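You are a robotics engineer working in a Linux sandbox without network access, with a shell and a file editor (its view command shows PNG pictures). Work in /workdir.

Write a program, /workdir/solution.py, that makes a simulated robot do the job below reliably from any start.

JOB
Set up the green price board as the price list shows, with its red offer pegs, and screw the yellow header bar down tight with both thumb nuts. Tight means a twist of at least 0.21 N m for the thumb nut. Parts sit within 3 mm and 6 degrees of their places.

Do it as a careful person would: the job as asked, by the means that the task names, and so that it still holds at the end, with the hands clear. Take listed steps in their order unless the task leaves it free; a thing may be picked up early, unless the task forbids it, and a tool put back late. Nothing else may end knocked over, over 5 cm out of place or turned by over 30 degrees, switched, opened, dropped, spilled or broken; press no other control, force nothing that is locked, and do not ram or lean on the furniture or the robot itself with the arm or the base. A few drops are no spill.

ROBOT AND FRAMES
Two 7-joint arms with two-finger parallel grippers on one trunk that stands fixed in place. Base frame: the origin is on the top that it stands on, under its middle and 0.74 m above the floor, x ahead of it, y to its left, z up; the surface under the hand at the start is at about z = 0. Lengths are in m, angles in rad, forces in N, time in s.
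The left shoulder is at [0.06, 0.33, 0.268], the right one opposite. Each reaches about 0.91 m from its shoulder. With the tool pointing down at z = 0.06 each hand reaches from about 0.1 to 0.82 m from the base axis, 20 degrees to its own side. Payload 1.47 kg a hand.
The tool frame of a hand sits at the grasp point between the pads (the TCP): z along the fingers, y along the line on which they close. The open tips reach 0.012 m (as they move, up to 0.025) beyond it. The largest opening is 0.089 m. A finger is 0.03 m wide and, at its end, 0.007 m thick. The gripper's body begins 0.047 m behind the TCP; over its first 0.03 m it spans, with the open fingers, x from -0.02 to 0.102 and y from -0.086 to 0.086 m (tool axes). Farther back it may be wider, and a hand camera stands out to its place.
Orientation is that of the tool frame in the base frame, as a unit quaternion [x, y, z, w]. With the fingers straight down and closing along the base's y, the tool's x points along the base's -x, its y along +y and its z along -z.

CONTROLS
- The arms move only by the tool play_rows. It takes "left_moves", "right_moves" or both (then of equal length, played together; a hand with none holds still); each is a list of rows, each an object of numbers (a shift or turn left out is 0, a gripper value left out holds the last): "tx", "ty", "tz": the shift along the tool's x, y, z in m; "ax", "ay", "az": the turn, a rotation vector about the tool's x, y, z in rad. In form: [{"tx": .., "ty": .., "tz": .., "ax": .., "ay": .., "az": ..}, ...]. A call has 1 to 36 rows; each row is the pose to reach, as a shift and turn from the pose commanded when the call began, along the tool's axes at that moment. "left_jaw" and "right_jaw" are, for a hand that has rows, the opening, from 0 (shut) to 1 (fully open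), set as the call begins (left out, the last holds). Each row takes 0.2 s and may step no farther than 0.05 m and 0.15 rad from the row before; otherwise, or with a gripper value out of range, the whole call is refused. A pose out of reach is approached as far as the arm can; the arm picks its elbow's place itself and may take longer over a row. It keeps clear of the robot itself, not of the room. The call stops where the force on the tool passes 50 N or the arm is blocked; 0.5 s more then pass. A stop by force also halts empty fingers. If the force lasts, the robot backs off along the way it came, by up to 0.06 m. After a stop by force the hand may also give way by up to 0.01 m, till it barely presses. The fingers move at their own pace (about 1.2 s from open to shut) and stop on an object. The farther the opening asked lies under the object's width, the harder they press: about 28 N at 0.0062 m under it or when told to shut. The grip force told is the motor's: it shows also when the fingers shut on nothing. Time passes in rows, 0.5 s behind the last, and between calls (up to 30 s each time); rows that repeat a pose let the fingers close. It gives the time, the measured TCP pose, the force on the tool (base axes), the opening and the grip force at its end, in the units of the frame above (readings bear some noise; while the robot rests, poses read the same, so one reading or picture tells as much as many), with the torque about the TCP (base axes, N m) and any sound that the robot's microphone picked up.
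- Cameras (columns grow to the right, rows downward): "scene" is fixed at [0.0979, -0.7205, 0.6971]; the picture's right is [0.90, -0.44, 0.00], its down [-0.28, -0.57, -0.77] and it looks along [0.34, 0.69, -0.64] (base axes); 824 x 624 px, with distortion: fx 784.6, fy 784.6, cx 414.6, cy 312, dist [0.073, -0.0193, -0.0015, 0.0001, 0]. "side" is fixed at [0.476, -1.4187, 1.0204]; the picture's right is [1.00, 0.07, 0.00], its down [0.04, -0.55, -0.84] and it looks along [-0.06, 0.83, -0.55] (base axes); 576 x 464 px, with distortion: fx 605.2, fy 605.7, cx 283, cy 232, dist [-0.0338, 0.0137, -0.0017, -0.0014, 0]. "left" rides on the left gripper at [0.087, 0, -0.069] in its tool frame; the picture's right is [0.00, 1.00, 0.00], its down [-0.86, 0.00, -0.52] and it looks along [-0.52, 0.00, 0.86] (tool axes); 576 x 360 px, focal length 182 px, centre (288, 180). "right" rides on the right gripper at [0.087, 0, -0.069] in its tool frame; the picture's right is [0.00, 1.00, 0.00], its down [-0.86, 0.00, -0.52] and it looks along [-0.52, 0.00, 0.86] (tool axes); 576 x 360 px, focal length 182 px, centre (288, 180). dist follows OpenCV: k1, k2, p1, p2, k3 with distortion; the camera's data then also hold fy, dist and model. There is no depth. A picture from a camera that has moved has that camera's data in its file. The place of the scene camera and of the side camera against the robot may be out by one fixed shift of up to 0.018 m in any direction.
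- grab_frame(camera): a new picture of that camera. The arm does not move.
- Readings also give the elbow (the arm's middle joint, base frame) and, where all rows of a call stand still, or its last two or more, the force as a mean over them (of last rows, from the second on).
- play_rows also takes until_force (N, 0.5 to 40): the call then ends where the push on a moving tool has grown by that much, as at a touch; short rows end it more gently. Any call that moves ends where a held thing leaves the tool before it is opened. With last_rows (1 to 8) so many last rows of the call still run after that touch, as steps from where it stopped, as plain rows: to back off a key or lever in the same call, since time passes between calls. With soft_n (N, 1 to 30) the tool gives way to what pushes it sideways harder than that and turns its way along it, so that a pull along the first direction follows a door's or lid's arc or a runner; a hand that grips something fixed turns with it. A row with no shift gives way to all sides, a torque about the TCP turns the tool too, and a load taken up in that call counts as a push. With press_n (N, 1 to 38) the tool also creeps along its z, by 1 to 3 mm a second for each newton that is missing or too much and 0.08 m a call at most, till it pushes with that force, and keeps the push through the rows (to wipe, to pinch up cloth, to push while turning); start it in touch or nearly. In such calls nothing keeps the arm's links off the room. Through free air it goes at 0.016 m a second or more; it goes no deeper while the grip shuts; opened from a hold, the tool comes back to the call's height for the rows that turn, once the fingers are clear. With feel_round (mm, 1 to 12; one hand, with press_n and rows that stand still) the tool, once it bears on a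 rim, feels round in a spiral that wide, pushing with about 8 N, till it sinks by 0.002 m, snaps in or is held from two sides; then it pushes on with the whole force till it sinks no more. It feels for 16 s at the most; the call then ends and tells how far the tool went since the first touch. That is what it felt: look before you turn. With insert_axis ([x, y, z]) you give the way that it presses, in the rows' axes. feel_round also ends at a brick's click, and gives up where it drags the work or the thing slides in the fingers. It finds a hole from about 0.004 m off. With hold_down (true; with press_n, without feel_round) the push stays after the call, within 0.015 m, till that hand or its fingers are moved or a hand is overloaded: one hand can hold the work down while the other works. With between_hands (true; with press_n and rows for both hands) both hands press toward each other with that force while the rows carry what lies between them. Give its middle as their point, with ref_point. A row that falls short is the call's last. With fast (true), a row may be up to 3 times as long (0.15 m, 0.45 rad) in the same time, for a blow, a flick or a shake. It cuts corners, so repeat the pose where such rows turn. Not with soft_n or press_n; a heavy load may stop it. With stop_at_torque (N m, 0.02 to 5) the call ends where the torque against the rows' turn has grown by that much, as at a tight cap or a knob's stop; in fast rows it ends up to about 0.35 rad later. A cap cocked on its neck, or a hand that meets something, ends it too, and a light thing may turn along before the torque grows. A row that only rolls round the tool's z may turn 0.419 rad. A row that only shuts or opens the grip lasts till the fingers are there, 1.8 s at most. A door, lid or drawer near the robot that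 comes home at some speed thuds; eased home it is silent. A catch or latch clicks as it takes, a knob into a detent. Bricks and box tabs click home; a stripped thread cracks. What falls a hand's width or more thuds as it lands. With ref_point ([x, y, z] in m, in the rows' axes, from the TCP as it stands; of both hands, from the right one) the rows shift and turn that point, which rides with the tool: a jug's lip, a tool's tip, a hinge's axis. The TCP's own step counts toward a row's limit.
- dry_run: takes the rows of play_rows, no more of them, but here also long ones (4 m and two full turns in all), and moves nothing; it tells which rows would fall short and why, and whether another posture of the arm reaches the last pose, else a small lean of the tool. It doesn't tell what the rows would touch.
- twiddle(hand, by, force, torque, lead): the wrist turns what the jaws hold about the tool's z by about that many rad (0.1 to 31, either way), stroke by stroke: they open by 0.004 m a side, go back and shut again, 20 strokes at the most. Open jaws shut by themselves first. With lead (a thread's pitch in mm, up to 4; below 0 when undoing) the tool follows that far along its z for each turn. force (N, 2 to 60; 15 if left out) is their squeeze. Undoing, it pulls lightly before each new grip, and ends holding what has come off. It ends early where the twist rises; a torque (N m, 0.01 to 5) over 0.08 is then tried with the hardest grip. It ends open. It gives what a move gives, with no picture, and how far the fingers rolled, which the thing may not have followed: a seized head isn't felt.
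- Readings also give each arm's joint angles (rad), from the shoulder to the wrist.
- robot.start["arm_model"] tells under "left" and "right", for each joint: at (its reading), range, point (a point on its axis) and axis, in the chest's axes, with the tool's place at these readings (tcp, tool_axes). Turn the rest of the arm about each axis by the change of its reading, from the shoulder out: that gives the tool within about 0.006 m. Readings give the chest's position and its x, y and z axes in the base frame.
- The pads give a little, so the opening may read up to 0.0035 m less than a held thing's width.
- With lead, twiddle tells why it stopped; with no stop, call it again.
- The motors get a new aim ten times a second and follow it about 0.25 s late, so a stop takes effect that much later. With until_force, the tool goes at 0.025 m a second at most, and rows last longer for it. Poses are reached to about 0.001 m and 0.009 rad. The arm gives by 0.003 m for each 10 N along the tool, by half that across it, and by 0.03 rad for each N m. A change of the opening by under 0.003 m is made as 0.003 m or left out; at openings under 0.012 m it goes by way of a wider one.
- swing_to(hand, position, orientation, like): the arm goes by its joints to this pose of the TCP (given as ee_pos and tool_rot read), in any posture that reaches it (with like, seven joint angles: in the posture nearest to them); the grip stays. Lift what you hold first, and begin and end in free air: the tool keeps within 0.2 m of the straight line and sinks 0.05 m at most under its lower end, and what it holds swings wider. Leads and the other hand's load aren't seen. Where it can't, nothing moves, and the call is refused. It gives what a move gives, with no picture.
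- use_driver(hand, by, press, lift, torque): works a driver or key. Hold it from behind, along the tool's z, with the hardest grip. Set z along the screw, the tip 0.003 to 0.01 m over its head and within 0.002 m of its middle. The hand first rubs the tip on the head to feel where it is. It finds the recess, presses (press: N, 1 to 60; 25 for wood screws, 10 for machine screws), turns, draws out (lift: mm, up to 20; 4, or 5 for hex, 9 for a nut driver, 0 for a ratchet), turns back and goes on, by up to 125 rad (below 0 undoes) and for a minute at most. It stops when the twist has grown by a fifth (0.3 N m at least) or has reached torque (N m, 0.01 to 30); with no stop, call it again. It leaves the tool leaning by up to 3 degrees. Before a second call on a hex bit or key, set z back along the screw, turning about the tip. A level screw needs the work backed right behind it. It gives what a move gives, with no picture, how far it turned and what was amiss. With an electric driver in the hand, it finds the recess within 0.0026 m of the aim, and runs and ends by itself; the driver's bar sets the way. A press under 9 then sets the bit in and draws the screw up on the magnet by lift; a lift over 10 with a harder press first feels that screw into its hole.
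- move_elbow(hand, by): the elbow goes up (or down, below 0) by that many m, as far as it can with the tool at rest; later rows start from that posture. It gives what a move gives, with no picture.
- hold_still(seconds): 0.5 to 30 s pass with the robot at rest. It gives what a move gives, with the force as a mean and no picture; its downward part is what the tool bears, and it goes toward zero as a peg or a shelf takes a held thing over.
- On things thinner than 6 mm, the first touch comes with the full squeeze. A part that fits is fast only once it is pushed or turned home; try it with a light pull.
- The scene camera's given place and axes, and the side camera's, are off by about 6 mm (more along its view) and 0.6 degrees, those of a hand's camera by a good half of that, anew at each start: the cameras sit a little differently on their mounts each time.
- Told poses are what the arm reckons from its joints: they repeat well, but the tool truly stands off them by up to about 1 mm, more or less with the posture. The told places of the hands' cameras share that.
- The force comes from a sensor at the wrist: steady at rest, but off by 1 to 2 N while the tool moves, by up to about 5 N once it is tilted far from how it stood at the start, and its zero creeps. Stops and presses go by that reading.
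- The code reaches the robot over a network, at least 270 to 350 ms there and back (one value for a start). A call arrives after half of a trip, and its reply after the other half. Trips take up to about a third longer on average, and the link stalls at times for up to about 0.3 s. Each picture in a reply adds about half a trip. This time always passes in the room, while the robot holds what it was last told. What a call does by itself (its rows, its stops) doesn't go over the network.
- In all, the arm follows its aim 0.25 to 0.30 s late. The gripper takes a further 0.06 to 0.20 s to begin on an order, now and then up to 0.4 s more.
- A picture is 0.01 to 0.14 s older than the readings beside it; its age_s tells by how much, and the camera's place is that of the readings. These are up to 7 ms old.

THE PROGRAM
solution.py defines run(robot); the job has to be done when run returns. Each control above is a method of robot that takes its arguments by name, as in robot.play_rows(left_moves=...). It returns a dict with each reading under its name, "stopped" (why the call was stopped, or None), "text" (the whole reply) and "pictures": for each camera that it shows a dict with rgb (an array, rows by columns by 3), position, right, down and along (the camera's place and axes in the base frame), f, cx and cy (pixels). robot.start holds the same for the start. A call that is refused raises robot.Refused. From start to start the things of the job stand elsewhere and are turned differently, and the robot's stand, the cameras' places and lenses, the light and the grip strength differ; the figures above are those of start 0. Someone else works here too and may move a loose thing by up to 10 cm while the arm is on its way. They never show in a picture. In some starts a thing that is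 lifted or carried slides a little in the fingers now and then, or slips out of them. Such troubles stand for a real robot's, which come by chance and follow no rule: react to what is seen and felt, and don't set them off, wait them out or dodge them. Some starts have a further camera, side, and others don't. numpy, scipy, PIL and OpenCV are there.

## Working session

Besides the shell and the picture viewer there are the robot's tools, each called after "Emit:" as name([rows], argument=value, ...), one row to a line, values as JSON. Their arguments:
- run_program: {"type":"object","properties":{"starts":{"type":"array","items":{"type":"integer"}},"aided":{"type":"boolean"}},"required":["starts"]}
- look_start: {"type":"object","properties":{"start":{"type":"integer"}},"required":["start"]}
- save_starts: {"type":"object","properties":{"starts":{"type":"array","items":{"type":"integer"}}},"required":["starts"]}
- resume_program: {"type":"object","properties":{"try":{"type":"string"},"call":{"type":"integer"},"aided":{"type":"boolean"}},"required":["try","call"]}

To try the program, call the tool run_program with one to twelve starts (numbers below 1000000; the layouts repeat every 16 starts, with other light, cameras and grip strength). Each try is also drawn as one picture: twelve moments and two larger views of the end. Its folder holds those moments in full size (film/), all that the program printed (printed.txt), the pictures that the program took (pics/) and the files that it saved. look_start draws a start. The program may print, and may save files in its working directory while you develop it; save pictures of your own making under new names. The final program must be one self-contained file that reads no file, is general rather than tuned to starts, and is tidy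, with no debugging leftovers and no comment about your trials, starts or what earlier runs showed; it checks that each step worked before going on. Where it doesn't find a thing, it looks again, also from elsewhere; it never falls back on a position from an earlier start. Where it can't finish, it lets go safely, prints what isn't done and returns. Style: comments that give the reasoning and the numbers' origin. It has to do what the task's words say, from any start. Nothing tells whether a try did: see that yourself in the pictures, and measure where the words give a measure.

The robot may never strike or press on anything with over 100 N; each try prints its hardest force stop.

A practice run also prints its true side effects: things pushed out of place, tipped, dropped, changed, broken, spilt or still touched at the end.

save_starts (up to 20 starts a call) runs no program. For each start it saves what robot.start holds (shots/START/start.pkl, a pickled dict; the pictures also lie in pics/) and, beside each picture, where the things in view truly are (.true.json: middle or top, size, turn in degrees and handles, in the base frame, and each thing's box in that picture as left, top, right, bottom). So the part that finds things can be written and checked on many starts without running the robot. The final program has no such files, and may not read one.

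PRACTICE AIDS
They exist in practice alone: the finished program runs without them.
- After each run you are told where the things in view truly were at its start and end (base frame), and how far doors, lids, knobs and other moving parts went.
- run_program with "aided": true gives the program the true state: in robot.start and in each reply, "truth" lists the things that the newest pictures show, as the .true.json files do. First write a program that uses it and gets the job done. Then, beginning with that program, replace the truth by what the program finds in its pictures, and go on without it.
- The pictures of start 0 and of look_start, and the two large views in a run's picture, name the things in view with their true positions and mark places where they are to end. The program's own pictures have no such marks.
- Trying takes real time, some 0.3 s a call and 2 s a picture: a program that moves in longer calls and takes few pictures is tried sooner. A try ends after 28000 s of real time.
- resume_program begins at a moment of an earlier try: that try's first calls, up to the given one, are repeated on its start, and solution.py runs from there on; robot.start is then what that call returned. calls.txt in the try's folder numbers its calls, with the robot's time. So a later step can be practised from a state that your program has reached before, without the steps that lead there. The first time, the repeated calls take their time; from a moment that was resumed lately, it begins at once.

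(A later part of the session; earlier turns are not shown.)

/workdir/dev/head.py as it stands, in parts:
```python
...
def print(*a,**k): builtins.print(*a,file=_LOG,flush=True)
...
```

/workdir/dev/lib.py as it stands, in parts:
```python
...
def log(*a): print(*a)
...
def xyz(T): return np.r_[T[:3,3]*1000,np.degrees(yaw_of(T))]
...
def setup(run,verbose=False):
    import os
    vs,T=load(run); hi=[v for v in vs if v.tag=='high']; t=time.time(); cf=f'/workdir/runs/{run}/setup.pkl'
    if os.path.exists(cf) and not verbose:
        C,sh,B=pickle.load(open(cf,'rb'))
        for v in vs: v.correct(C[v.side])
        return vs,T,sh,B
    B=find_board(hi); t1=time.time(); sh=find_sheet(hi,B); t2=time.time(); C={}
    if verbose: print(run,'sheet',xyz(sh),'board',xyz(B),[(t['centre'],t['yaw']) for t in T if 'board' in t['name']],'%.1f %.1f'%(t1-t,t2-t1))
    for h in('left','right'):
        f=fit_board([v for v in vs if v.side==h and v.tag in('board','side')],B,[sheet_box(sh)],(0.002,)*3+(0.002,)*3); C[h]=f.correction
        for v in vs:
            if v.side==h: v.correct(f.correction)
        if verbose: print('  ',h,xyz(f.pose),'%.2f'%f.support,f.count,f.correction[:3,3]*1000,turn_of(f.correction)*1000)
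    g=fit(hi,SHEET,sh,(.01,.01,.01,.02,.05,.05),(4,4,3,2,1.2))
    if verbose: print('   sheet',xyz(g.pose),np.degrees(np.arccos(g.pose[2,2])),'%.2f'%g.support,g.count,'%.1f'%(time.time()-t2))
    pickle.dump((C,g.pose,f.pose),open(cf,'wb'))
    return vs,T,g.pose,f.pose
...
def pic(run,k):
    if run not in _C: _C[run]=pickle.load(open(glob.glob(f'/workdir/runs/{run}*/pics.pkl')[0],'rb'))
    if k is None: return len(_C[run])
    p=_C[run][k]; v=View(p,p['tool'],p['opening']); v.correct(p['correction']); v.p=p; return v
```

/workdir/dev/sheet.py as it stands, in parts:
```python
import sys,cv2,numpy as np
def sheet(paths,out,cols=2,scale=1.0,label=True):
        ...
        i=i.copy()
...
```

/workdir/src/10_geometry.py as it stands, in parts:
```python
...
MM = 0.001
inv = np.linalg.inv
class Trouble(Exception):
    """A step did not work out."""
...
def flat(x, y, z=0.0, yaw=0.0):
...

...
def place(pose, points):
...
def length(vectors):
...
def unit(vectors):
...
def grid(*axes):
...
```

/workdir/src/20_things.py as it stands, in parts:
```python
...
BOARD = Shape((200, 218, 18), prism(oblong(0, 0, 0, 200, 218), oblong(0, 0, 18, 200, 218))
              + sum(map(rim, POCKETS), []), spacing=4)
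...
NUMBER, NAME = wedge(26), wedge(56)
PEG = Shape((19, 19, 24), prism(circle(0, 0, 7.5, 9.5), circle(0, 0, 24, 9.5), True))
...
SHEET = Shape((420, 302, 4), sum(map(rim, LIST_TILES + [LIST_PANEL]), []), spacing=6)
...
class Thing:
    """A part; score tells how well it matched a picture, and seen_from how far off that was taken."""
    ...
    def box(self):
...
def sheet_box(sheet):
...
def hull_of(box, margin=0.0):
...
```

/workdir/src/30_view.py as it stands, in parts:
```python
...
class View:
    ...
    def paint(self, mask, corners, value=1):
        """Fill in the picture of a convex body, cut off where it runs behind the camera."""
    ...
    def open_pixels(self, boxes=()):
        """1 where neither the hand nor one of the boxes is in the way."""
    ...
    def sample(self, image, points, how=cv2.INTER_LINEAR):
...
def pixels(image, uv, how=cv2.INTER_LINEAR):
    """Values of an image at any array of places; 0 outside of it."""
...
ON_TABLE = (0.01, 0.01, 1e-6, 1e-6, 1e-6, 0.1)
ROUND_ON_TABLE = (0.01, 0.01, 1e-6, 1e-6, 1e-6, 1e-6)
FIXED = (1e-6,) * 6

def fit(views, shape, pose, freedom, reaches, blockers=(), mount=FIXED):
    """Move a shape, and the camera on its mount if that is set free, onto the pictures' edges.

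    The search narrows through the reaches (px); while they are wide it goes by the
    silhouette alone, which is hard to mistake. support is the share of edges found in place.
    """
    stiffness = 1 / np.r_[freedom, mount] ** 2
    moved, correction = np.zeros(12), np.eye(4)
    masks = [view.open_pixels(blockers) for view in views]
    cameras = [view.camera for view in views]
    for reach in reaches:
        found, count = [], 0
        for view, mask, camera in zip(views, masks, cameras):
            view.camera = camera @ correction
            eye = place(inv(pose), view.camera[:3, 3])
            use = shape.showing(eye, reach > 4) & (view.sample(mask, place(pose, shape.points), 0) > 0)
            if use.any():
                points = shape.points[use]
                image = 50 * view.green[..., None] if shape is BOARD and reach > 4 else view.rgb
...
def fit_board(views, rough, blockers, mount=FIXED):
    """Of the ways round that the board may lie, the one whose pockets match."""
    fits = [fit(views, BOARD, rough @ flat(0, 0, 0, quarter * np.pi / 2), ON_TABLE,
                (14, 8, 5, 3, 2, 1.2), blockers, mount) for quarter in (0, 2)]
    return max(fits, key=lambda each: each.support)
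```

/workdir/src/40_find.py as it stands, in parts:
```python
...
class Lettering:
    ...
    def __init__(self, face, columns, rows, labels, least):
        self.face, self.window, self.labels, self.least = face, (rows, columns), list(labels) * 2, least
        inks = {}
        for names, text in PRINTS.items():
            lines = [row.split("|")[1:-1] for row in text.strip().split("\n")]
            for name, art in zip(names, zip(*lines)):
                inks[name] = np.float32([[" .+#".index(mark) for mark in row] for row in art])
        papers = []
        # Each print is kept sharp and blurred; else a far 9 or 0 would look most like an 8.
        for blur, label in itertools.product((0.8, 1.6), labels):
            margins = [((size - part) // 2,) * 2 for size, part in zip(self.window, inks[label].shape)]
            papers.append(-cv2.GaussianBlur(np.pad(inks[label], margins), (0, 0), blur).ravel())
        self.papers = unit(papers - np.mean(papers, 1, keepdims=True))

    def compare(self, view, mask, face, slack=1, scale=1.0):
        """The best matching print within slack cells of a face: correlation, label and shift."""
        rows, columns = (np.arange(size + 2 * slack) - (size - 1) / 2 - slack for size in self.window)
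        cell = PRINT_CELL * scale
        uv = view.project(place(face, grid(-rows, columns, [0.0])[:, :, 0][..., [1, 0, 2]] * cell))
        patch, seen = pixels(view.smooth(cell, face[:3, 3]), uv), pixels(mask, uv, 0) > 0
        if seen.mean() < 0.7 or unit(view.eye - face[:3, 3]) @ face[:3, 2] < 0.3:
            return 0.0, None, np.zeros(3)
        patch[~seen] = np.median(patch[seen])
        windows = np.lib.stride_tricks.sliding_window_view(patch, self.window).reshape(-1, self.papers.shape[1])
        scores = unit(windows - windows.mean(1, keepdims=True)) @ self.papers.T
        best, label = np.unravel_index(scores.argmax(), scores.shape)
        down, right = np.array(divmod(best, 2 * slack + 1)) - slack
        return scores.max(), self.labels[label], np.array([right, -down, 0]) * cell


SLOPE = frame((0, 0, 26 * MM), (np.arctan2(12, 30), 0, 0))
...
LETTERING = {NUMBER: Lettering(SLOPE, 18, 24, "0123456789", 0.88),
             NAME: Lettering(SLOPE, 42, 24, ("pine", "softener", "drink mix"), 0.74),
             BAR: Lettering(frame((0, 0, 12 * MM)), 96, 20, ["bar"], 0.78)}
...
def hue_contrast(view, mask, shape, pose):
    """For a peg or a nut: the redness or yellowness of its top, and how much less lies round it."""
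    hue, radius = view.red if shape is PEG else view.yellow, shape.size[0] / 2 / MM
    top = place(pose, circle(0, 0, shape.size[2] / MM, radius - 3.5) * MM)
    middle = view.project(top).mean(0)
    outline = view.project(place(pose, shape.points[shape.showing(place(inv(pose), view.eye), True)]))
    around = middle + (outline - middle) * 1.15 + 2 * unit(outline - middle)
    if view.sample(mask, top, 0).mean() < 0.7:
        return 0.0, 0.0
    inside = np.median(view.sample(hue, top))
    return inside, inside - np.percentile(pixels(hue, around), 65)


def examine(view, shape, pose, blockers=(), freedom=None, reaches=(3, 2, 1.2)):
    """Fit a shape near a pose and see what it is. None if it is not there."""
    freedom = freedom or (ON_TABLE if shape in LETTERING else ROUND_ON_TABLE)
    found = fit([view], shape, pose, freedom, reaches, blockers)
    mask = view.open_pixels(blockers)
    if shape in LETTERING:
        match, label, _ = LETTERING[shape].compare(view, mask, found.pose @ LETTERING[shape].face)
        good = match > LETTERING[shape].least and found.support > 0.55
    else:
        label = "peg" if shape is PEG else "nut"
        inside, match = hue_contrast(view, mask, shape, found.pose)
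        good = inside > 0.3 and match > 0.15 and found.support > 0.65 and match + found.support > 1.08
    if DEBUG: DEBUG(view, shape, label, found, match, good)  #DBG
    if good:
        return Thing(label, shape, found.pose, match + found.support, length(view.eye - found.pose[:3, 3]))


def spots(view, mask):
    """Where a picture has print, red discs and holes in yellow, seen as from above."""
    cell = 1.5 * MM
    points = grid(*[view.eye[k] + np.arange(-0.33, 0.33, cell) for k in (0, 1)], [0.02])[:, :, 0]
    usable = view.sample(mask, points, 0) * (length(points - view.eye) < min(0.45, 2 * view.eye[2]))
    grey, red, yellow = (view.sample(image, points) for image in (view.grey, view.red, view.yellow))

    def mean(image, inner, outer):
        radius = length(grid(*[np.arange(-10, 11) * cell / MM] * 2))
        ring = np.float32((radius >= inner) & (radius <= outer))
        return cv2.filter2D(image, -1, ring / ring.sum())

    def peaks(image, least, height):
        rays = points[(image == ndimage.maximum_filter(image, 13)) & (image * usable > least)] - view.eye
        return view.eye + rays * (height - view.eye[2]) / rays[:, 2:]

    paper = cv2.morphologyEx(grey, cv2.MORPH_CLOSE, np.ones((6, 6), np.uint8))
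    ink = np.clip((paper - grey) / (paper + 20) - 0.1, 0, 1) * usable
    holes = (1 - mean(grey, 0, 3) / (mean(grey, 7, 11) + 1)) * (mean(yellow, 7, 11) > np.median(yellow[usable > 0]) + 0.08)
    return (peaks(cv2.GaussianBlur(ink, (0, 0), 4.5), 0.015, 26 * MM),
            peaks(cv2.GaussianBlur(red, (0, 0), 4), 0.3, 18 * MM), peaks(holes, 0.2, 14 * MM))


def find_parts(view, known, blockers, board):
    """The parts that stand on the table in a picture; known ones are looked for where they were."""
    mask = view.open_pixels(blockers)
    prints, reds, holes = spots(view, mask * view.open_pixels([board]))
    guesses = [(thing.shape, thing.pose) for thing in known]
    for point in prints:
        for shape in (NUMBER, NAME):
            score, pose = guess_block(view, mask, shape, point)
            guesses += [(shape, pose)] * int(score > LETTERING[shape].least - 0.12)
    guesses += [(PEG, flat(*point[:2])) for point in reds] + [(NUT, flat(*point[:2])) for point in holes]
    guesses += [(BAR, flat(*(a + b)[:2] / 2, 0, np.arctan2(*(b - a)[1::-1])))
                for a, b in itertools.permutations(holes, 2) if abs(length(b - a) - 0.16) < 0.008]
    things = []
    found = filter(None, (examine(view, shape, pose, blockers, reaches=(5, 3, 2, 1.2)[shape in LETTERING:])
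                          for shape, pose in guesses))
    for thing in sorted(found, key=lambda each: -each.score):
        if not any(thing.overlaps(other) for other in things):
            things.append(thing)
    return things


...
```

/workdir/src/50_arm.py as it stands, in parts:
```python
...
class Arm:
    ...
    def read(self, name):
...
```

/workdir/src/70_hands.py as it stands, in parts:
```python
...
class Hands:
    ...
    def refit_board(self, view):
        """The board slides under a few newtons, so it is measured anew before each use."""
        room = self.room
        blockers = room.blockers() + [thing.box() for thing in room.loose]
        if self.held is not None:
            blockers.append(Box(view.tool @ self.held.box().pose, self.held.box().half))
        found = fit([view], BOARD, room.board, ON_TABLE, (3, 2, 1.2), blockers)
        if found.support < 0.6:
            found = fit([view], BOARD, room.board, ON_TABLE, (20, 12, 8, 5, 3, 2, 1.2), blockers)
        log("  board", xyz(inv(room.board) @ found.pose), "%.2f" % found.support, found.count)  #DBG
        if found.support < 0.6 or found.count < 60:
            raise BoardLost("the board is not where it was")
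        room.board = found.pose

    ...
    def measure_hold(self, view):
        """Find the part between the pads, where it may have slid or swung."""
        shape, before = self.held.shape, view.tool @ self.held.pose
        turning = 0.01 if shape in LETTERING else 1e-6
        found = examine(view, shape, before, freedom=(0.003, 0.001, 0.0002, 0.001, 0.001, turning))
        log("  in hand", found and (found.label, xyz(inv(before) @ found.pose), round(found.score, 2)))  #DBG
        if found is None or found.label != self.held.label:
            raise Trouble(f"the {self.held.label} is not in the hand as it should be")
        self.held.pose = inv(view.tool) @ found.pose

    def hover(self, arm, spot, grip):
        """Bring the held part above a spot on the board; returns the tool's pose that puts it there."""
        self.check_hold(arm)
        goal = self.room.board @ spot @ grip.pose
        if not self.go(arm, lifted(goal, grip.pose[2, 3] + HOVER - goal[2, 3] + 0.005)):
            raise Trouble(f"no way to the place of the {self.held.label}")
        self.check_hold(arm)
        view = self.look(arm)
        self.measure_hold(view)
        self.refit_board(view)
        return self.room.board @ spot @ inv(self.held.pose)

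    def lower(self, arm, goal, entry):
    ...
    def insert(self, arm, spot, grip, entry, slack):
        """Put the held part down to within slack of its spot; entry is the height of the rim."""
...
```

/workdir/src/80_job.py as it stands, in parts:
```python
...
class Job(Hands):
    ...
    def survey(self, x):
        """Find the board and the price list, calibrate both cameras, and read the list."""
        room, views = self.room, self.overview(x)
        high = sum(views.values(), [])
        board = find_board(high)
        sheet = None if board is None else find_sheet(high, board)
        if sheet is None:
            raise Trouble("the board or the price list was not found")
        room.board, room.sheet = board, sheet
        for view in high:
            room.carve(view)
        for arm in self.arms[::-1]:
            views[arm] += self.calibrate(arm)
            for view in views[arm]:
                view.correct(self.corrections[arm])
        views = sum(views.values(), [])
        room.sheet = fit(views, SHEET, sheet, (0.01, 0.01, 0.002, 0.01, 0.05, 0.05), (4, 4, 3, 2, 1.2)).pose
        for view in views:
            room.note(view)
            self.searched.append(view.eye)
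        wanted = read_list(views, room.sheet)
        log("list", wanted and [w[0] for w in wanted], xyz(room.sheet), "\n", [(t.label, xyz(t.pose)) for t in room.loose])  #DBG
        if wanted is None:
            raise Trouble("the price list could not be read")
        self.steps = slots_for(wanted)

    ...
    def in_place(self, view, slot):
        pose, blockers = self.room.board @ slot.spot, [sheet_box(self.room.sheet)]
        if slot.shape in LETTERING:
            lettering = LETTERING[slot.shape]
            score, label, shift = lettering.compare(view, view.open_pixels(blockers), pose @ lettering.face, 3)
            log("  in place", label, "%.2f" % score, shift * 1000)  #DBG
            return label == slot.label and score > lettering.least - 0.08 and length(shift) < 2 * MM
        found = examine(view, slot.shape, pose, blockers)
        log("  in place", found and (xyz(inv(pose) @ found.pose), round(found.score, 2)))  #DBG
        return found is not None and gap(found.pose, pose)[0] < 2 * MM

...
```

View /workdir/view/a.png

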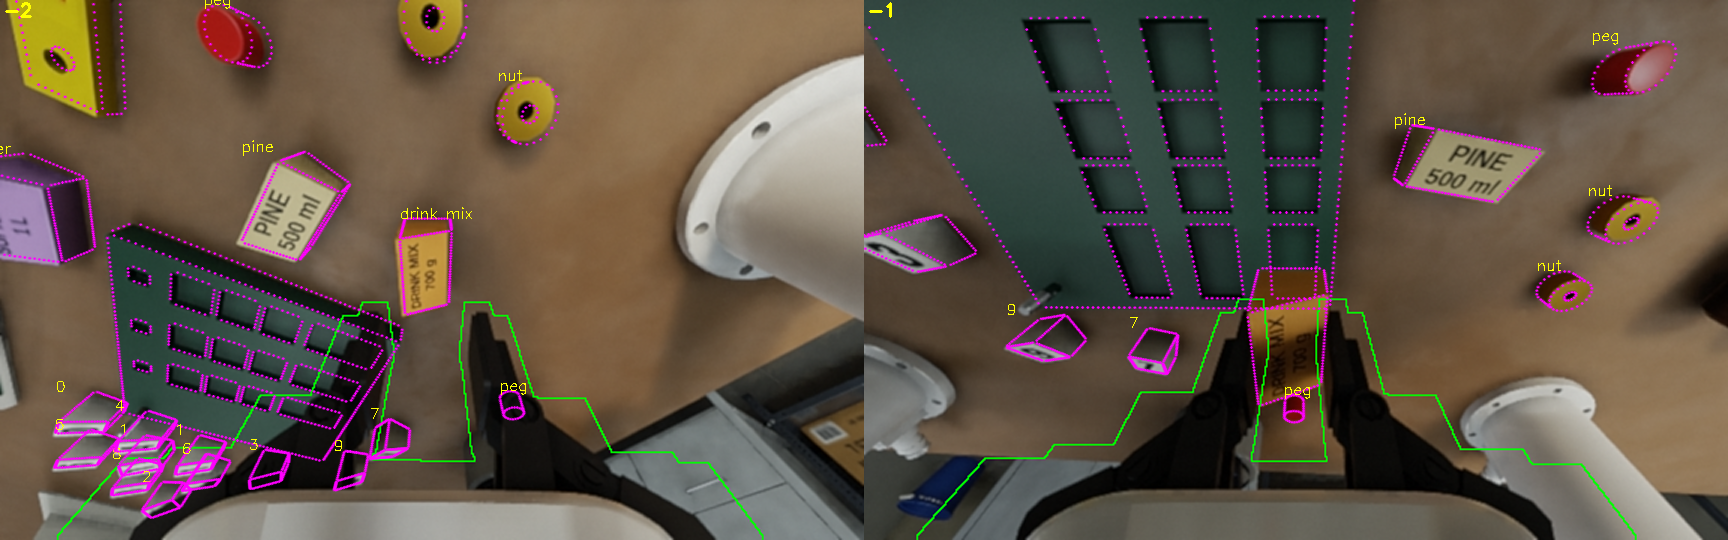

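```bash
cd /workdir && python - <<'E'
s=open('src/40_find.py').read()
s=s.replace('''        self.papers = unit(papers - np.mean(papers, 1, keepdims=True))
''','''        # Brightness and its slope across the face, as in the hand's shadow, are left out of the match.
        self.light = np.linalg.qr(grid([1.0], np.arange(rows), np.arange(columns)).reshape(-1, 3))[0]
        self.papers = self.pattern(np.array(papers))

    def pattern(self, patches):
        return unit(patches - patches @ self.light @ self.light.T)
''').replace("scores = unit(windows - windows.mean(1, keepdims=True)) @ self.papers.T","scores = self.pattern(windows) @ self.papers.T")
s=s.replace('''    inside = np.median(view.sample(hue, top))
''','''    # Glare may bleach the top, but then not the side.
    inside = max(np.median(view.sample(hue, top)), np.percentile(pixels(hue, middle + (outline - middle) * 0.8), 70))
''')
open('src/40_find.py','w').write(s)
s=open('src/70_hands.py').read()
s=s.replace('''        turning = 0.01 if shape in LETTERING else 1e-6
''','''        # The camera looks between the fingers, so they hide nothing of what they hold.
        view.paint(view.hand, hull_of(Thing(None, shape, before).box(), 4 * MM), 0)
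        turning = 0.01 if shape in LETTERING else 1e-6
''').replace('''        self.measure_hold(view)
        self.refit_board(view)
''','''        self.refit_board(view)
        self.measure_hold(view)
''')
open('src/70_hands.py','w').write(s)
E
cat > /tmp/t.py <<'E'
import sys; sys.path.insert(0,"/workdir/dev")
import lib
from lib import *
lib.DEBUG=lambda v,shape,label,f,match,good: print(label,xyz(inv(before)@f.pose),f.support,f.count,match)
v=pic('019',-1); before=v.tool@v.p['held'][1]; v.paint(v.hand,hull_of(Thing(None,NAME,before).box(),.004),0)
examine(v,NAME,before,freedom=(0.003, 0.001, 0.0002, 0.001, 0.001, .01))
examine(v,NAME,before,freedom=(0.003, 0.001, 0.003, 0.001, 0.1, .01))
E
python /tmp/t.py
```

```text
pine [ 0.05 -0.42  0.32  0.45] 0.751937984496124 129 0.5204781873949035
pine [-0.   -0.36  0.46  0.16] 0.7751937984496124 129 0.5183823102511165
```

```bash
cd /workdir && cat >> /tmp/t.py <<'E'
G=grid(np.arange(18,-18.1,-.25),np.arange(-30,30.1,.25))[...,::-1]; G=np.dstack([G,0*G[...,0]])*MM
a=v.sample(v.rgb,place(before@SLOPE,G))[...,::-1]; m=v.sample(v.open_pixels(),place(before@SLOPE,G),0)*255
t=cv2.resize(LETTERING[NAME].papers[2].reshape(24,42),None,fx=5,fy=5); t=(t-t.min())/np.ptp(t)*255
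contact([np.clip(a*1.8,0,255).astype(np.uint8),cv2.cvtColor(m,8),cv2.cvtColor(t.astype(np.uint8),8)],'view/a.png',3,1.5)
E
python /tmp/t.py
```

```text
pine [ 0.05 -0.42  0.32  0.45] 0.751937984496124 129 0.5204781873949035
pine [-0.   -0.36  0.46  0.16] 0.7751937984496124 129 0.5183823102511165
```

View /workdir/view/a.png

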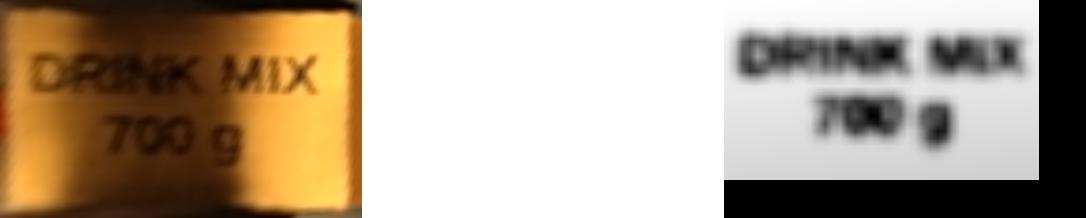

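```bash
cd /workdir && python - <<'E'
s=open('src/40_find.py').read()
a=s.index("        papers = []"); b=s.index("    def compare")
s=s[:a]+'''        papers = []
        # Each print is kept sharp and blurred; else a far 9 or 0 would look most like an 8.
        for blur, label in itertools.product((0.8, 1.6), labels):
            margins = [((size - part) // 2,) * 2 for size, part in zip(self.window, inks[label].shape)]
            papers.append(self.unshaded(200 - 55 * cv2.GaussianBlur(np.pad(inks[label], margins), (0, 0), blur)))
        self.papers = self.patterns(np.array(papers))

    @staticmethod
    def unshaded(patch):
        """A patch against the brightness of its paper, which the fingers' shadow can halve."""
        paper = cv2.morphologyEx(patch, cv2.MORPH_CLOSE, np.ones((13, 5), np.uint8))
        return patch / (cv2.GaussianBlur(paper, (0, 0), 1) + 3)

    def patterns(self, patches):
        patches = patches.reshape(-1, np.prod(self.window))
        return unit(patches - patches.mean(1, keepdims=True))

'''+s[b:]
s=s.replace('''        windows = np.lib.stride_tricks.sliding_window_view(patch, self.window).reshape(-1, self.papers.shape[1])
        scores = self.pattern(windows) @ self.papers.T
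''','''        windows = np.lib.stride_tricks.sliding_window_view(self.unshaded(patch), self.window)
        scores = self.patterns(windows) @ self.papers.T
''').replace("np.ones((13, 5), np.uint8)","np.ones((9, 9), np.uint8)")
open('src/40_find.py','w').write(s)
E
python /tmp/t.py; OMP_NUM_THREADS=1 python dev/t_det2.py
```

```text
drink mix [ 0.05 -0.42  0.32  0.45] 0.751937984496124 129 0.6927845
drink mix [-0.   -0.36  0.46  0.16] 0.7751937984496124 129 0.69525874
017_start0 {'pine': 7, '1': 11, '2': 6, '0': 6, 'peg': 7, 'softener': 7, '7': 6, '5': 6, 'drink mix': 9, '3': 6, '4': 13, '9': 7, 'bar': 3, '6': 11, '8': 6, 'nut': 5}
017_start1 {'pine': 9, '1': 12, '2': 2, '0': 6, 'peg': 11, 'softener': 5, '7': 10, '5': 3, 'drink mix': 2, '3': 2, '4': 10, '9': 3, 'bar': 2, '6': 10, '8': 4, 'nut': 6}
017_start3 {'pine': 4, '1': 11, '2': 9, '0': 12, 'peg': 10, 'softener': 9, '7': 12, '5': 7, 'drink mix': 11, '3': 9, '4': 11, '9': 9, 'bar': 3, '6': 7, '8': 5, 'nut': 9}
017_start10 {'pine': 5, '1': 15, '2': 8, '0': 9, 'peg': 6, 'softener': 8, '7': 8, '5': 10, 'drink mix': 7, '3': 8, '4': 11, '9': 9, 'bar': 2, '6': 12, '8': 9, 'nut': 3}
```

View /workdir/view/a.png

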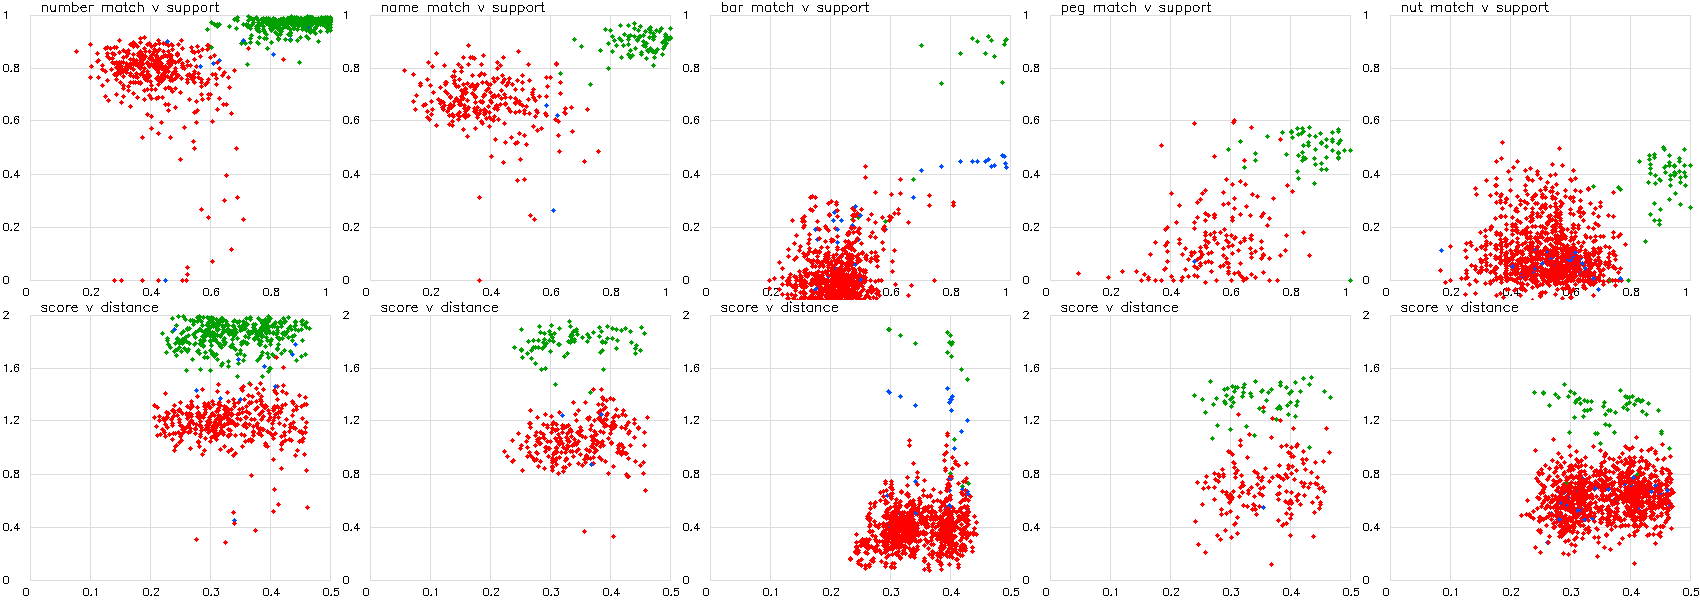

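```bash
cd /workdir && python - <<'E'
s=open('src/40_find.py').read()
a=s.index("            papers.append(self.unshaded"); b=s.index("    def patterns")
s=s[:a]+'''            papers.append(-cv2.GaussianBlur(np.pad(inks[label], margins), (0, 0), blur))
        self.papers = self.patterns(np.array(papers))

'''+s[b:]
s=s.replace("sliding_window_view(self.unshaded(patch), self.window)","sliding_window_view(patch, self.window)")
s=s.replace("good = match > LETTERING[shape].least and found.support > 0.55","good = match > LETTERING[shape].least and match + found.support > 1.45")
s=s.replace('''    def mean(image, inner, outer):
        radius = length(grid(*[np.arange(-10, 11) * cell / MM] * 2))
        ring = np.float32((radius >= inner) & (radius <= outer))
        return cv2.filter2D(image, -1, ring / ring.sum())

''','')
s=s.replace('''    holes = (1 - mean(grey, 0, 3) / (mean(grey, 7, 11) + 1)) * (mean(yellow, 7, 11) > np.median(yellow[usable > 0]) + 0.08)
''','''    ring = np.uint8(np.abs(length(grid(*[np.arange(-7, 8) * cell] * 2)) - 8.5 * MM) < 1.2 * MM)
    holes = ((1 - cv2.GaussianBlur(grey, (0, 0), 1.2) / (cv2.erode(grey, ring) + 1))
             * (cv2.erode(yellow, ring) > 0.2))
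''').replace("peaks(holes, 0.2, 14 * MM)","peaks(holes, 0.12, 14 * MM)")
s=s.replace('''def examine(view, shape, pose, blockers=(), freedom=None, reaches=(3, 2, 1.2)):
    """Fit a shape near a pose and see what it is. None if it is not there."""
    freedom = freedom or (ON_TABLE if shape in LETTERING else ROUND_ON_TABLE)
    found = fit([view], shape, pose, freedom, reaches, blockers)
    mask = view.open_pixels(blockers)
    if shape in LETTERING:
''','''def examine(view, mask, shape, pose):
    """Fit a shape near a pose and see what it is. None if it is not there."""
    if shape in LETTERING:
        found = fit([view], [mask], shape, pose, ON_TABLE, (3, 2, 1.2))
''').replace('''        label = "peg" if shape is PEG else "nut"
''','''        found = fit([view], [mask], shape, pose, ROUND_ON_TABLE, (5, 3, 2, 1.2))
        label = "peg" if shape is PEG else "nut"
''').replace('''examine(view, shape, pose, blockers, reaches=(5, 3, 2, 1.2)[shape in LETTERING:])
                          for shape''','''examine(view, mask, shape, pose) for shape''')
open('src/40_find.py','w').write(s)

s=open('src/30_view.py').read()
s=s.replace("def fit(views, shape, pose, freedom, reaches, blockers=(), mount=FIXED):","def fit(views, masks, shape, pose, freedom, reaches, mount=FIXED):")
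s=s.replace("    masks = [view.open_pixels(blockers) for view in views]\n    cameras","    cameras")
s=s.replace('''    fits = [fit(views, BOARD, rough @ flat(0, 0, 0, quarter * np.pi / 2), ON_TABLE,
                (14, 8, 5, 3, 2, 1.2), blockers, mount) for quarter in (0, 2)]''','''    masks = [view.open_pixels(blockers) for view in views]
    fits = [fit(views, masks, BOARD, rough @ flat(0, 0, 0, turn), ON_TABLE, (14, 8, 5, 3, 2, 1.2), mount)
            for turn in (0, np.pi)]''')
open('src/30_view.py','w').write(s)

s=open('src/70_hands.py').read()
s=s.replace('''        found = fit([view], BOARD, room.board, ON_TABLE, (3, 2, 1.2), blockers)
''','''        masks = [view.open_pixels(blockers)]
        found = fit([view], masks, BOARD, room.board, ON_TABLE, (3, 2, 1.2))
''').replace("fit([view], BOARD, room.board, ON_TABLE, (20, 12, 8, 5, 3, 2, 1.2), blockers)","fit([view], masks, BOARD, room.board, ON_TABLE, (20, 12, 8, 5, 3, 2, 1.2))")
a=s.index("        # The camera looks between"); b=s.index("        self.held.pose = inv(view.tool)")
s=s[:a]+'''        # The camera looks between the fingers, so they hide nothing of what they hold.
        masks = [view.open_pixels()]
        view.paint(masks[0], hull_of(Thing(None, shape, before).box(), 8 * MM))
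        turning = 0.01 if shape in LETTERING else 1e-6
        found = fit([view], masks, shape, before, (0.003, 0.001, 0.0002, 0.001, 0.001, turning), (3, 2, 1.2))
        log("  in hand", xyz(inv(before) @ found.pose), "%.2f" % found.support, found.count)  #DBG
        if found.support < 0.5:
            raise Trouble(f"the {self.held.label} is not in the hand as it should be")
'''+s[b:]
open('src/70_hands.py','w').write(s)

s=open('src/80_job.py').read()
s=s.replace("room.sheet = fit(views, SHEET, sheet, (0.01, 0.01, 0.002, 0.01, 0.05, 0.05), (4, 4, 3, 2, 1.2)).pose","room.sheet = fit(views, [view.open_pixels() for view in views], SHEET, sheet,\n                         (0.01, 0.01, 0.002, 0.01, 0.05, 0.05), (4, 4, 3, 2, 1.2)).pose")
s=s.replace("pose, blockers = self.room.board @ slot.spot, [sheet_box(self.room.sheet)]","pose, mask = self.room.board @ slot.spot, view.open_pixels([sheet_box(self.room.sheet)])")
s=s.replace("lettering.compare(view, view.open_pixels(blockers), pose","lettering.compare(view, mask, pose").replace("examine(view, slot.shape, pose, blockers)","examine(view, mask, slot.shape, pose)")
open('src/80_job.py','w').write(s)
E
sed -i 's/g=fit(hi,SHEET/g=fit(hi,[v.open_pixels() for v in hi],SHEET/' dev/lib.py
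time OMP_NUM_THREADS=1 python dev/t_det2.py; python dev/build.py
```

```text
017_start0 {'pine': 6, '1': 11, '2': 6, '0': 6, 'peg': 7, 'softener': 5, '7': 6, '5': 6, 'drink mix': 9, '3': 6, '4': 13, '9': 7, 'bar': 4, '6': 11, '8': 6, 'nut': 5}
017_start1 {'pine': 9, '1': 12, '2': 2, '0': 6, 'peg': 11, 'softener': 3, '7': 10, '5': 3, 'drink mix': 2, '3': 2, '4': 10, '9': 3, 'bar': 2, '6': 10, '8': 4, 'nut': 6}
017_start3 {'pine': 3, '1': 11, '2': 9, '0': 12, 'peg': 10, 'softener': 9, '7': 12, '5': 7, 'drink mix': 11, '3': 10, '4': 11, '9': 9, 'bar': 4, '6': 7, '8': 5, 'nut': 9}
017_start10 {'pine': 5, '1': 15, '2': 8, '0': 9, 'peg': 6, 'softener': 7, '7': 8, '5': 10, 'drink mix': 8, '3': 7, '4': 11, '9': 10, 'bar': 2, '6': 11, '8': 10, 'nut': 3}
1417 lines
real	2m5.082s
user	2m2.777s
sys	0m2.608s
```

Emit:
run_program(starts=[8])

```text
start 8: the program ran to its end; ended at 736 s after 373 calls; force stops 2, the hardest at 50 N; side effects: none; picture: runs/020_start8/film.png
truly, at the start (base frame, m): price board middle [0.286, 0.022, 0.023], turned 5.0 degrees; pine name block middle [0.304, -0.154, 0.016], turned -95.0 degrees; number one block middle [0.349, 0.234, 0.016], turned -80.0 degrees; number two block middle [0.314, 0.354, 0.016], turned -58.0 degrees; number zero block middle [0.404, 0.174, 0.016], turned -98.0 degrees; offer peg middle [0.068, -0.082, 0.012], turned -153.0 degrees; softener name block middle [0.437, -0.063, 0.016], turned -84.0 degrees; number one block middle [0.296, 0.199, 0.016], turned -88.0 degrees; number seven block middle [0.13, 0.045, 0.016], turned -101.0 degrees; number five block middle [0.408, 0.262, 0.016], turned -100.0 degrees; drink mix name block middle [0.218, -0.165, 0.016], turned -56.0 degrees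; number three block middle [0.22, 0.185, 0.016], turned -73.0 degrees; number four block middle [0.354, 0.18, 0.016], turned -94.0 degrees; number nine block middle [0.136, 0.131, 0.016], turned -73.0 degrees; offer peg middle [0.353, -0.217, 0.012], turned -98.0 degrees; header bar middle [0.432, -0.242, 0.006], turned -84.0 degrees
truly, at the end (base frame, m): price board middle [0.285, 0.022, 0.023], turned 6.0 degrees; pine name block middle [0.222, 0.038, 0.027], turned 6.0 degrees; number one block middle [0.272, 0.043, 0.027], turned 5.0 degrees; number two block middle [0.303, 0.046, 0.027], turned 6.0 degrees; number zero block middle [0.333, 0.048, 0.027], turned 7.0 degrees; offer peg middle [0.068, -0.082, 0.012], turned -153.0 degrees; softener name block middle [0.437, -0.063, 0.016], turned -84.0 degrees; number one block middle [0.277, -0.009, 0.027], turned 6.0 degrees; number seven block middle [0.284, 0.074, 0.033], turned 6.0 degrees; number five block middle [0.338, -0.003, 0.027], turned 6.0 degrees; drink mix name block middle [0.232, -0.066, 0.027], turned 5.0 degrees; number three block middle [0.28, 0.109, 0.034], turned 7.0 degrees; number four block middle [0.312, -0.058, 0.027], turned 5.0 degrees; number nine block middle [0.281, 0.097, 0.062], turned 6.0 degrees; offer peg middle [0.353, -0.217, 0.012], turned -98.0 degrees; header bar middle [0.432, -0.242, 0.006], turned -84.0 degrees
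EXC 98, in run
    Job(robot).do()
    ~~~~~~~~~~~~~^^
  File "solution.py", line 1390, in do
    self.fill(slots)
    ~~~~~~~~~^^^^^^^
  File "solution.py", line 1381, in fill
    raise Trouble("a part was not found or could not be taken")
<run_path>.Trouble: a part was not found or could not be taken
```

```bash
cd /workdir && grep -v "  pic\|elbow" runs/020_start8/log.txt | sed 's/np.float64//g' | cut -c1-150 | tail -n +5 | head -120
```

```text
plan pine [-62.0, 22.0, 11.0, -0.0] left [302.1, -154.3, -0.0, -94.7] grip [0.0, 0.0, 35.2, 180.0] -1.00 True 1.7 141.0
  close look [('pine', '[303.8, -151.9, 0.0, -94.1]', (1.87), (0.2))]
  grip 0.03 [-0.0, 0.2, 0.1, 0.4] None
  board [-0.4, -0.5, 0.0, 0.0] 0.91 448
  in hand [-1.2, -0.5, 0.3, 1.0] 0.71 129
  trim [0.2, -0.1, 0.1, 0.2]
  height [-0.5, 0.4, -5.9, 0.2] [-0.6, 0.2, 0.7] stopped in row 3 (left hand): the force on the tool changed by as much as was asked; the commanded po
  height [-0.5, 0.4, -5.9, 0.2] [-0.6, 0.2, 0.7] stopped in row 3 (left hand): the force on the tool changed by as much as was asked; the commanded po
  height [-0.5, 0.4, -5.9, 0.2] [-0.6, 0.2, 0.7] stopped in row 3 (left hand): the force on the tool changed by as much as was asked; the commanded po
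  height [-0.5, 0.4, -5.9, 0.2] [-0.6, 0.2, 0.7] stopped in row 3 (left hand): the force on the tool changed by as much as was asked; the commanded po
  board [-0.1, 0.4, 0.0, -0.1] 0.99 450
  in hand [0.3, 0.3, 0.2, -0.1] 0.71 129
  trim [-0.2, 0.3, 0.2, 0.3]
  height [-0.5, 0.3, -5.5, -0.3] [-0.2, -0.1, 0.0] stopped in row 3 (left hand): the force on the tool changed by as much as was asked; the commanded 
  height [-0.5, 0.3, -5.5, -0.3] [-0.2, -0.1, 0.0] stopped in row 3 (left hand): the force on the tool changed by as much as was asked; the commanded 
  height [-0.5, -0.1, -0.1, -2.6] [-8.4, -2.4, 9.0] None
  board [-0.1, -0.1, 0.0, 0.1] 0.96 424
  in place pine 0.93 [-1.2  0.   0. ]
plan drink mix [-62.0, -82.0, 11.0, -0.0] left [217.7, -163.3, 0.0, -55.6] grip [0.0, 0.0, 35.2, 180.0] -1.00 True 7.2 211.0
  close look [('drink mix', '[217.7, -163.2, 0.0, -55.5]', (1.9), (0.2))]
  grip 0.03 [0.5, -0.7, -0.7, 0.0] None
  board [0.1, 0.4, 0.0, 0.0] 0.88 389
  in hand [0.6, -0.5, 0.2, 0.4] 0.75 129
  trim [0.2, 0.9, -0.8, -0.4]
  height [0.3, 0.3, -0.9, 0.1] [0.1, -0.7, 0.7] stopped in row 4 (left hand): the force on the tool changed by as much as was asked; the commanded pos
  height [0.3, 0.3, -0.9, 0.1] [0.1, -0.7, 0.7] stopped in row 4 (left hand): the force on the tool changed by as much as was asked; the commanded pos
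  height [0.3, 0.3, -0.9, 0.1] [0.1, -0.7, 0.7] stopped in row 4 (left hand): the force on the tool changed by as much as was asked; the commanded pos
  board [-0.4, 0.0, 0.0, 0.0] 0.86 377
  in place drink mix 0.93 [-1.2  0.   0. ]
plan 5 [50.0, -30.0, 11.0, -0.0] left [407.3, 262.2, -0.0, -98.6] grip [0.0, 0.0, 35.2, 180.0] -1.00 True 1.8 234.6
  close look [('5', '[407.2, 263.9, 0.0, -98.7]', (1.98), (0.2))]
  grip 0.03 [-0.4, -0.3, 0.2, -0.1] None
  board [0.0, -0.0, 0.0, -0.1] 0.96 393
  in hand [-1.9, 0.7, -0.3, 0.2] 1.00 99
  trim [-0.5, -0.7, 0.5, -0.3]
  height [0.0, 0.8, -6.7, 0.2] [-0.1, 0.3, 0.7] stopped in row 4 (left hand): the force on the tool changed by as much as was asked; the commanded pos
  height [0.0, 0.8, -6.7, 0.2] [-0.1, 0.3, 0.7] stopped in row 4 (left hand): the force on the tool changed by as much as was asked; the commanded pos
  height [0.0, 0.8, -6.7, 0.2] [-0.1, 0.3, 0.7] stopped in row 4 (left hand): the force on the tool changed by as much as was asked; the commanded pos
  height [0.0, 0.8, -6.7, 0.2] [-0.1, 0.3, 0.7] stopped in row 4 (left hand): the force on the tool changed by as much as was asked; the commanded pos
  board [-0.2, -0.1, 0.0, 0.1] 0.96 389
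  in hand [0.1, -0.6, -0.1, 0.3] 0.99 99
  trim [-0.0, -0.9, -0.1, 0.1]
  height [-0.8, 0.3, -5.1, 0.1] [-0.5, 0.1, 0.2] stopped in row 3 (left hand): the force on the tool changed by as much as was asked; the commanded po
  height [-0.8, 0.3, -5.1, 0.1] [-0.5, 0.1, 0.2] stopped in row 3 (left hand): the force on the tool changed by as much as was asked; the commanded po
  height [-1.6, -0.2, 0.7, -0.7] [0.3, 0.0, 0.9] stopped in row 2 (left hand): it sank and bears again, or is held from two sides; the commanded pose 
  board [0.1, -0.3, 0.0, 0.0] 0.92 411
  in place 5 0.97 [-1.2  0.   0. ]
plan 0 [50.0, 22.0, 11.0, -0.0] left [402.9, 174.3, 0.0, -98.0] grip [0.0, 0.0, 35.2, 180.0] -1.00 True 4.1 274.3
  close look [('0', '[403.1, 175.6, 0.0, -97.0]', (1.97), (0.2))]
  grip 0.03 [-0.0, 1.0, -0.2, -0.2] None
  board [0.1, 0.1, 0.0, -0.1] 0.95 350
  in hand [-1.8, -0.2, -0.2, -0.2] 0.89 99
  trim [-0.1, 0.2, 0.1, 0.1]
  height [0.2, 0.5, -6.9, 0.1] [-0.3, -0.1, 0.7] stopped in row 3 (left hand): the force on the tool changed by as much as was asked; the commanded po
  height [0.2, 0.5, -6.9, 0.1] [-0.3, -0.1, 0.7] stopped in row 3 (left hand): the force on the tool changed by as much as was asked; the commanded po
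  height [0.2, 0.5, -6.9, 0.1] [-0.3, -0.1, 0.7] stopped in row 3 (left hand): the force on the tool changed by as much as was asked; the commanded po
  height [0.2, 0.5, -6.9, 0.1] [-0.3, -0.1, 0.7] stopped in row 3 (left hand): the force on the tool changed by as much as was asked; the commanded po
  board [0.1, -0.0, 0.0, 0.0] 0.96 357
  in hand [0.5, -0.2, -0.1, 0.2] 0.89 99
  trim [-0.1, -0.5, 0.8, -0.1]
  height [-0.6, -0.1, -5.8, -0.1] [-0.7, 0.0, 0.2] stopped in row 4 (left hand): the force on the tool changed by as much as was asked; the commanded 
  height [-0.6, -0.1, -5.8, -0.1] [-0.7, 0.0, 0.2] stopped in row 4 (left hand): the force on the tool changed by as much as was asked; the commanded 
  height [-2.1, -0.4, -0.1, -2.1] [-0.3, 0.4, 1.1] stopped in row 2 (left hand): it sank and bears again, or is held from two sides; the commanded pos
  board [0.0, 0.4, 0.0, 0.1] 0.98 347
  in place 0 0.95 [0. 0. 0.]
plan 4 [19.0, -82.0, 11.0, -0.0] left [352.6, 182.2, 0.0, -93.0] grip [0.0, 0.0, 35.2, 180.0] -1.00 True 5.3 325.6
  close look [('4', '[352.0, 182.5, 0.0, -93.5]', (1.92), (0.2))]
  grip 0.03 [0.4, -0.1, -0.9, -0.5] None
  board [-0.0, 0.4, 0.0, -0.1] 0.88 364
  in hand [-0.1, 0.7, -0.4, -1.0] 0.81 99
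  trim [2.2, 0.7, -0.6, -0.5]
  height [-2.5, -0.8, -7.6, 0.1] [-0.1, -0.2, 0.5] stopped in row 3 (left hand): the force on the tool changed by as much as was asked; the commanded 
  height [-2.5, -0.8, -7.6, 0.1] [-0.1, -0.2, 0.5] stopped in row 3 (left hand): the force on the tool changed by as much as was asked; the commanded 
  height [-2.5, -0.8, -7.6, 0.1] [-0.1, -0.2, 0.5] stopped in row 3 (left hand): the force on the tool changed by as much as was asked; the commanded 
  height [-2.5, -0.8, -7.6, 0.1] [-0.1, -0.2, 0.5] stopped in row 3 (left hand): the force on the tool changed by as much as was asked; the commanded 
  board [-0.1, -0.4, 0.0, 0.0] 0.84 362
  in hand [-0.2, -1.2, -0.2, 0.1] 0.82 99
  trim [-0.3, -0.4, 0.5, -0.4]
  height [0.1, 0.9, -6.7, 0.1] [-0.5, 0.4, 0.3] stopped in row 4 (left hand): the force on the tool changed by as much as was asked; the commanded pos
  height [0.1, 0.9, -6.7, 0.1] [-0.5, 0.4, 0.3] stopped in row 4 (left hand): the force on the tool changed by as much as was asked; the commanded pos
  height [-1.2, 0.2, -0.3, 1.2] [-0.3, -0.5, 1.0] stopped in row 2 (left hand): it sank and bears again, or is held from two sides; the commanded pose
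  board [-0.1, 0.2, 0.0, 0.0] 0.85 342
  in place 4 0.98 [-1.2  0.   0. ]
plan 2 [19.0, 22.0, 11.0, -0.0] left [311.6, 356.2, 0.0, -57.4] grip [0.0, 0.0, 35.2, 180.0] -1.00 True 5.6 360.6
  close look [('2', '[311.7, 355.1, 0.0, -57.9]', (1.95), (0.2))]
  grip 0.03 [-0.0, 0.4, 0.5, -0.0] None
  board [0.2, -0.3, 0.0, -0.0] 0.96 319
  in hand [-1.3, -0.1, -0.0, 0.1] 0.85 99
  trim [0.1, 0.2, -0.2, -0.2]
  height [-0.4, -0.5, -6.3, -0.2] [-1.5, 0.0, 0.3] stopped in row 3 (left hand): the force on the tool changed by as much as was asked; the commanded 
  height [-0.4, -0.5, -6.3, -0.2] [-1.5, 0.0, 0.3] stopped in row 3 (left hand): the force on the tool changed by as much as was asked; the commanded 
  height [-0.4, -0.5, -6.3, -0.2] [-1.5, 0.0, 0.3] stopped in row 3 (left hand): the force on the tool changed by as much as was asked; the commanded 
  height [-0.4, -0.5, -6.3, -0.2] [-1.5, 0.0, 0.3] stopped in row 3 (left hand): the force on the tool changed by as much as was asked; the commanded 
  board [0.2, 0.2, 0.0, -0.0] 0.96 319
  in hand [-0.0, -0.1, -0.1, 0.3] 0.87 99
  trim [0.7, 0.5, 0.3, -0.0]
  height [-0.6, -0.4, -6.0, -0.0] [-0.5, -0.2, 0.4] stopped in row 3 (left hand): the force on the tool changed by as much as was asked; the commanded
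  height [-0.6, -0.4, -6.0, -0.0] [-0.5, -0.2, 0.4] stopped in row 3 (left hand): the force on the tool changed by as much as was asked; the commanded
  height [-3.4, 0.4, 0.3, -0.4] [-1.3, 0.5, 1.0] stopped in row 2 (left hand): it sank and bears again, or is held from two sides; the commanded pose 
  board [-1.1, 0.0, 0.0, -0.0] 0.90 287
  in place 2 0.97 [0. 0. 0.]
plan 1 [-12.0, 22.0, 11.0, -0.0] left [347.8, 237.4, 0.0, -80.3] grip [0.0, 0.0, 35.2, 180.0] -1.00 True 6.3 403.0
  close look [('1', '[347.7, 235.9, 0.0, -79.0]', (1.99), (0.2))]
  grip 0.03 [0.6, -1.4, 0.3, 0.3] None
  board [0.2, -0.2, 0.0, 0.1] 0.96 284
  in hand [-1.6, 0.1, -0.1, 0.3] 0.88 99
  trim [-1.4, -0.8, 0.1, 0.1]
  height [2.0, 1.6, -6.5, 0.1] [-0.2, 0.0, 0.2] stopped in row 3 (left hand): the force on the tool changed by as much as was asked; the commanded pos
  height [2.0, 1.6, -6.5, 0.1] [-0.2, 0.0, 0.2] stopped in row 3 (left hand): the force on the tool changed by as much as was asked; the commanded pos
  height [2.0, 1.6, -6.5, 0.1] [-0.2, 0.0, 0.2] stopped in row 3 (left hand): the force on the tool changed by as much as was asked; the commanded pos
  height [2.0, 1.6, -6.5, 0.1] [-0.2, 0.0, 0.2] stopped in row 3 (left hand): the force on the tool changed by as much as was asked; the commanded pos
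  board [-0.0, 0.1, 0.0, -0.0] 0.96 270
  in hand [-0.5, -0.4, -0.1, 0.1] 0.90 99
  trim [-1.0, -0.2, 0.2, 0.0]
  height [1.5, -0.1, -6.5, 0.0] [-0.2, 0.4, 0.5] stopped in row 3 (left hand): the force on the tool changed by as much as was asked; the commanded po
  height [1.5, -0.1, -6.5, 0.0] [-0.2, 0.4, 0.5] stopped in row 3 (left hand): the force on the tool changed by as much as was asked; the commanded po
  height [0.5, -0.5, -6.1, 1.4] [-1.6, -1.9, 8.6] None
  height [0.5, -0.5, -6.1, 1.4] [-1.6, -1.9, 8.6] None
  board [0.1, 0.3, 0.0, -0.0] 0.98 268
  in hand [0.3, 0.4, -0.2, 0.1] 0.88 99
```

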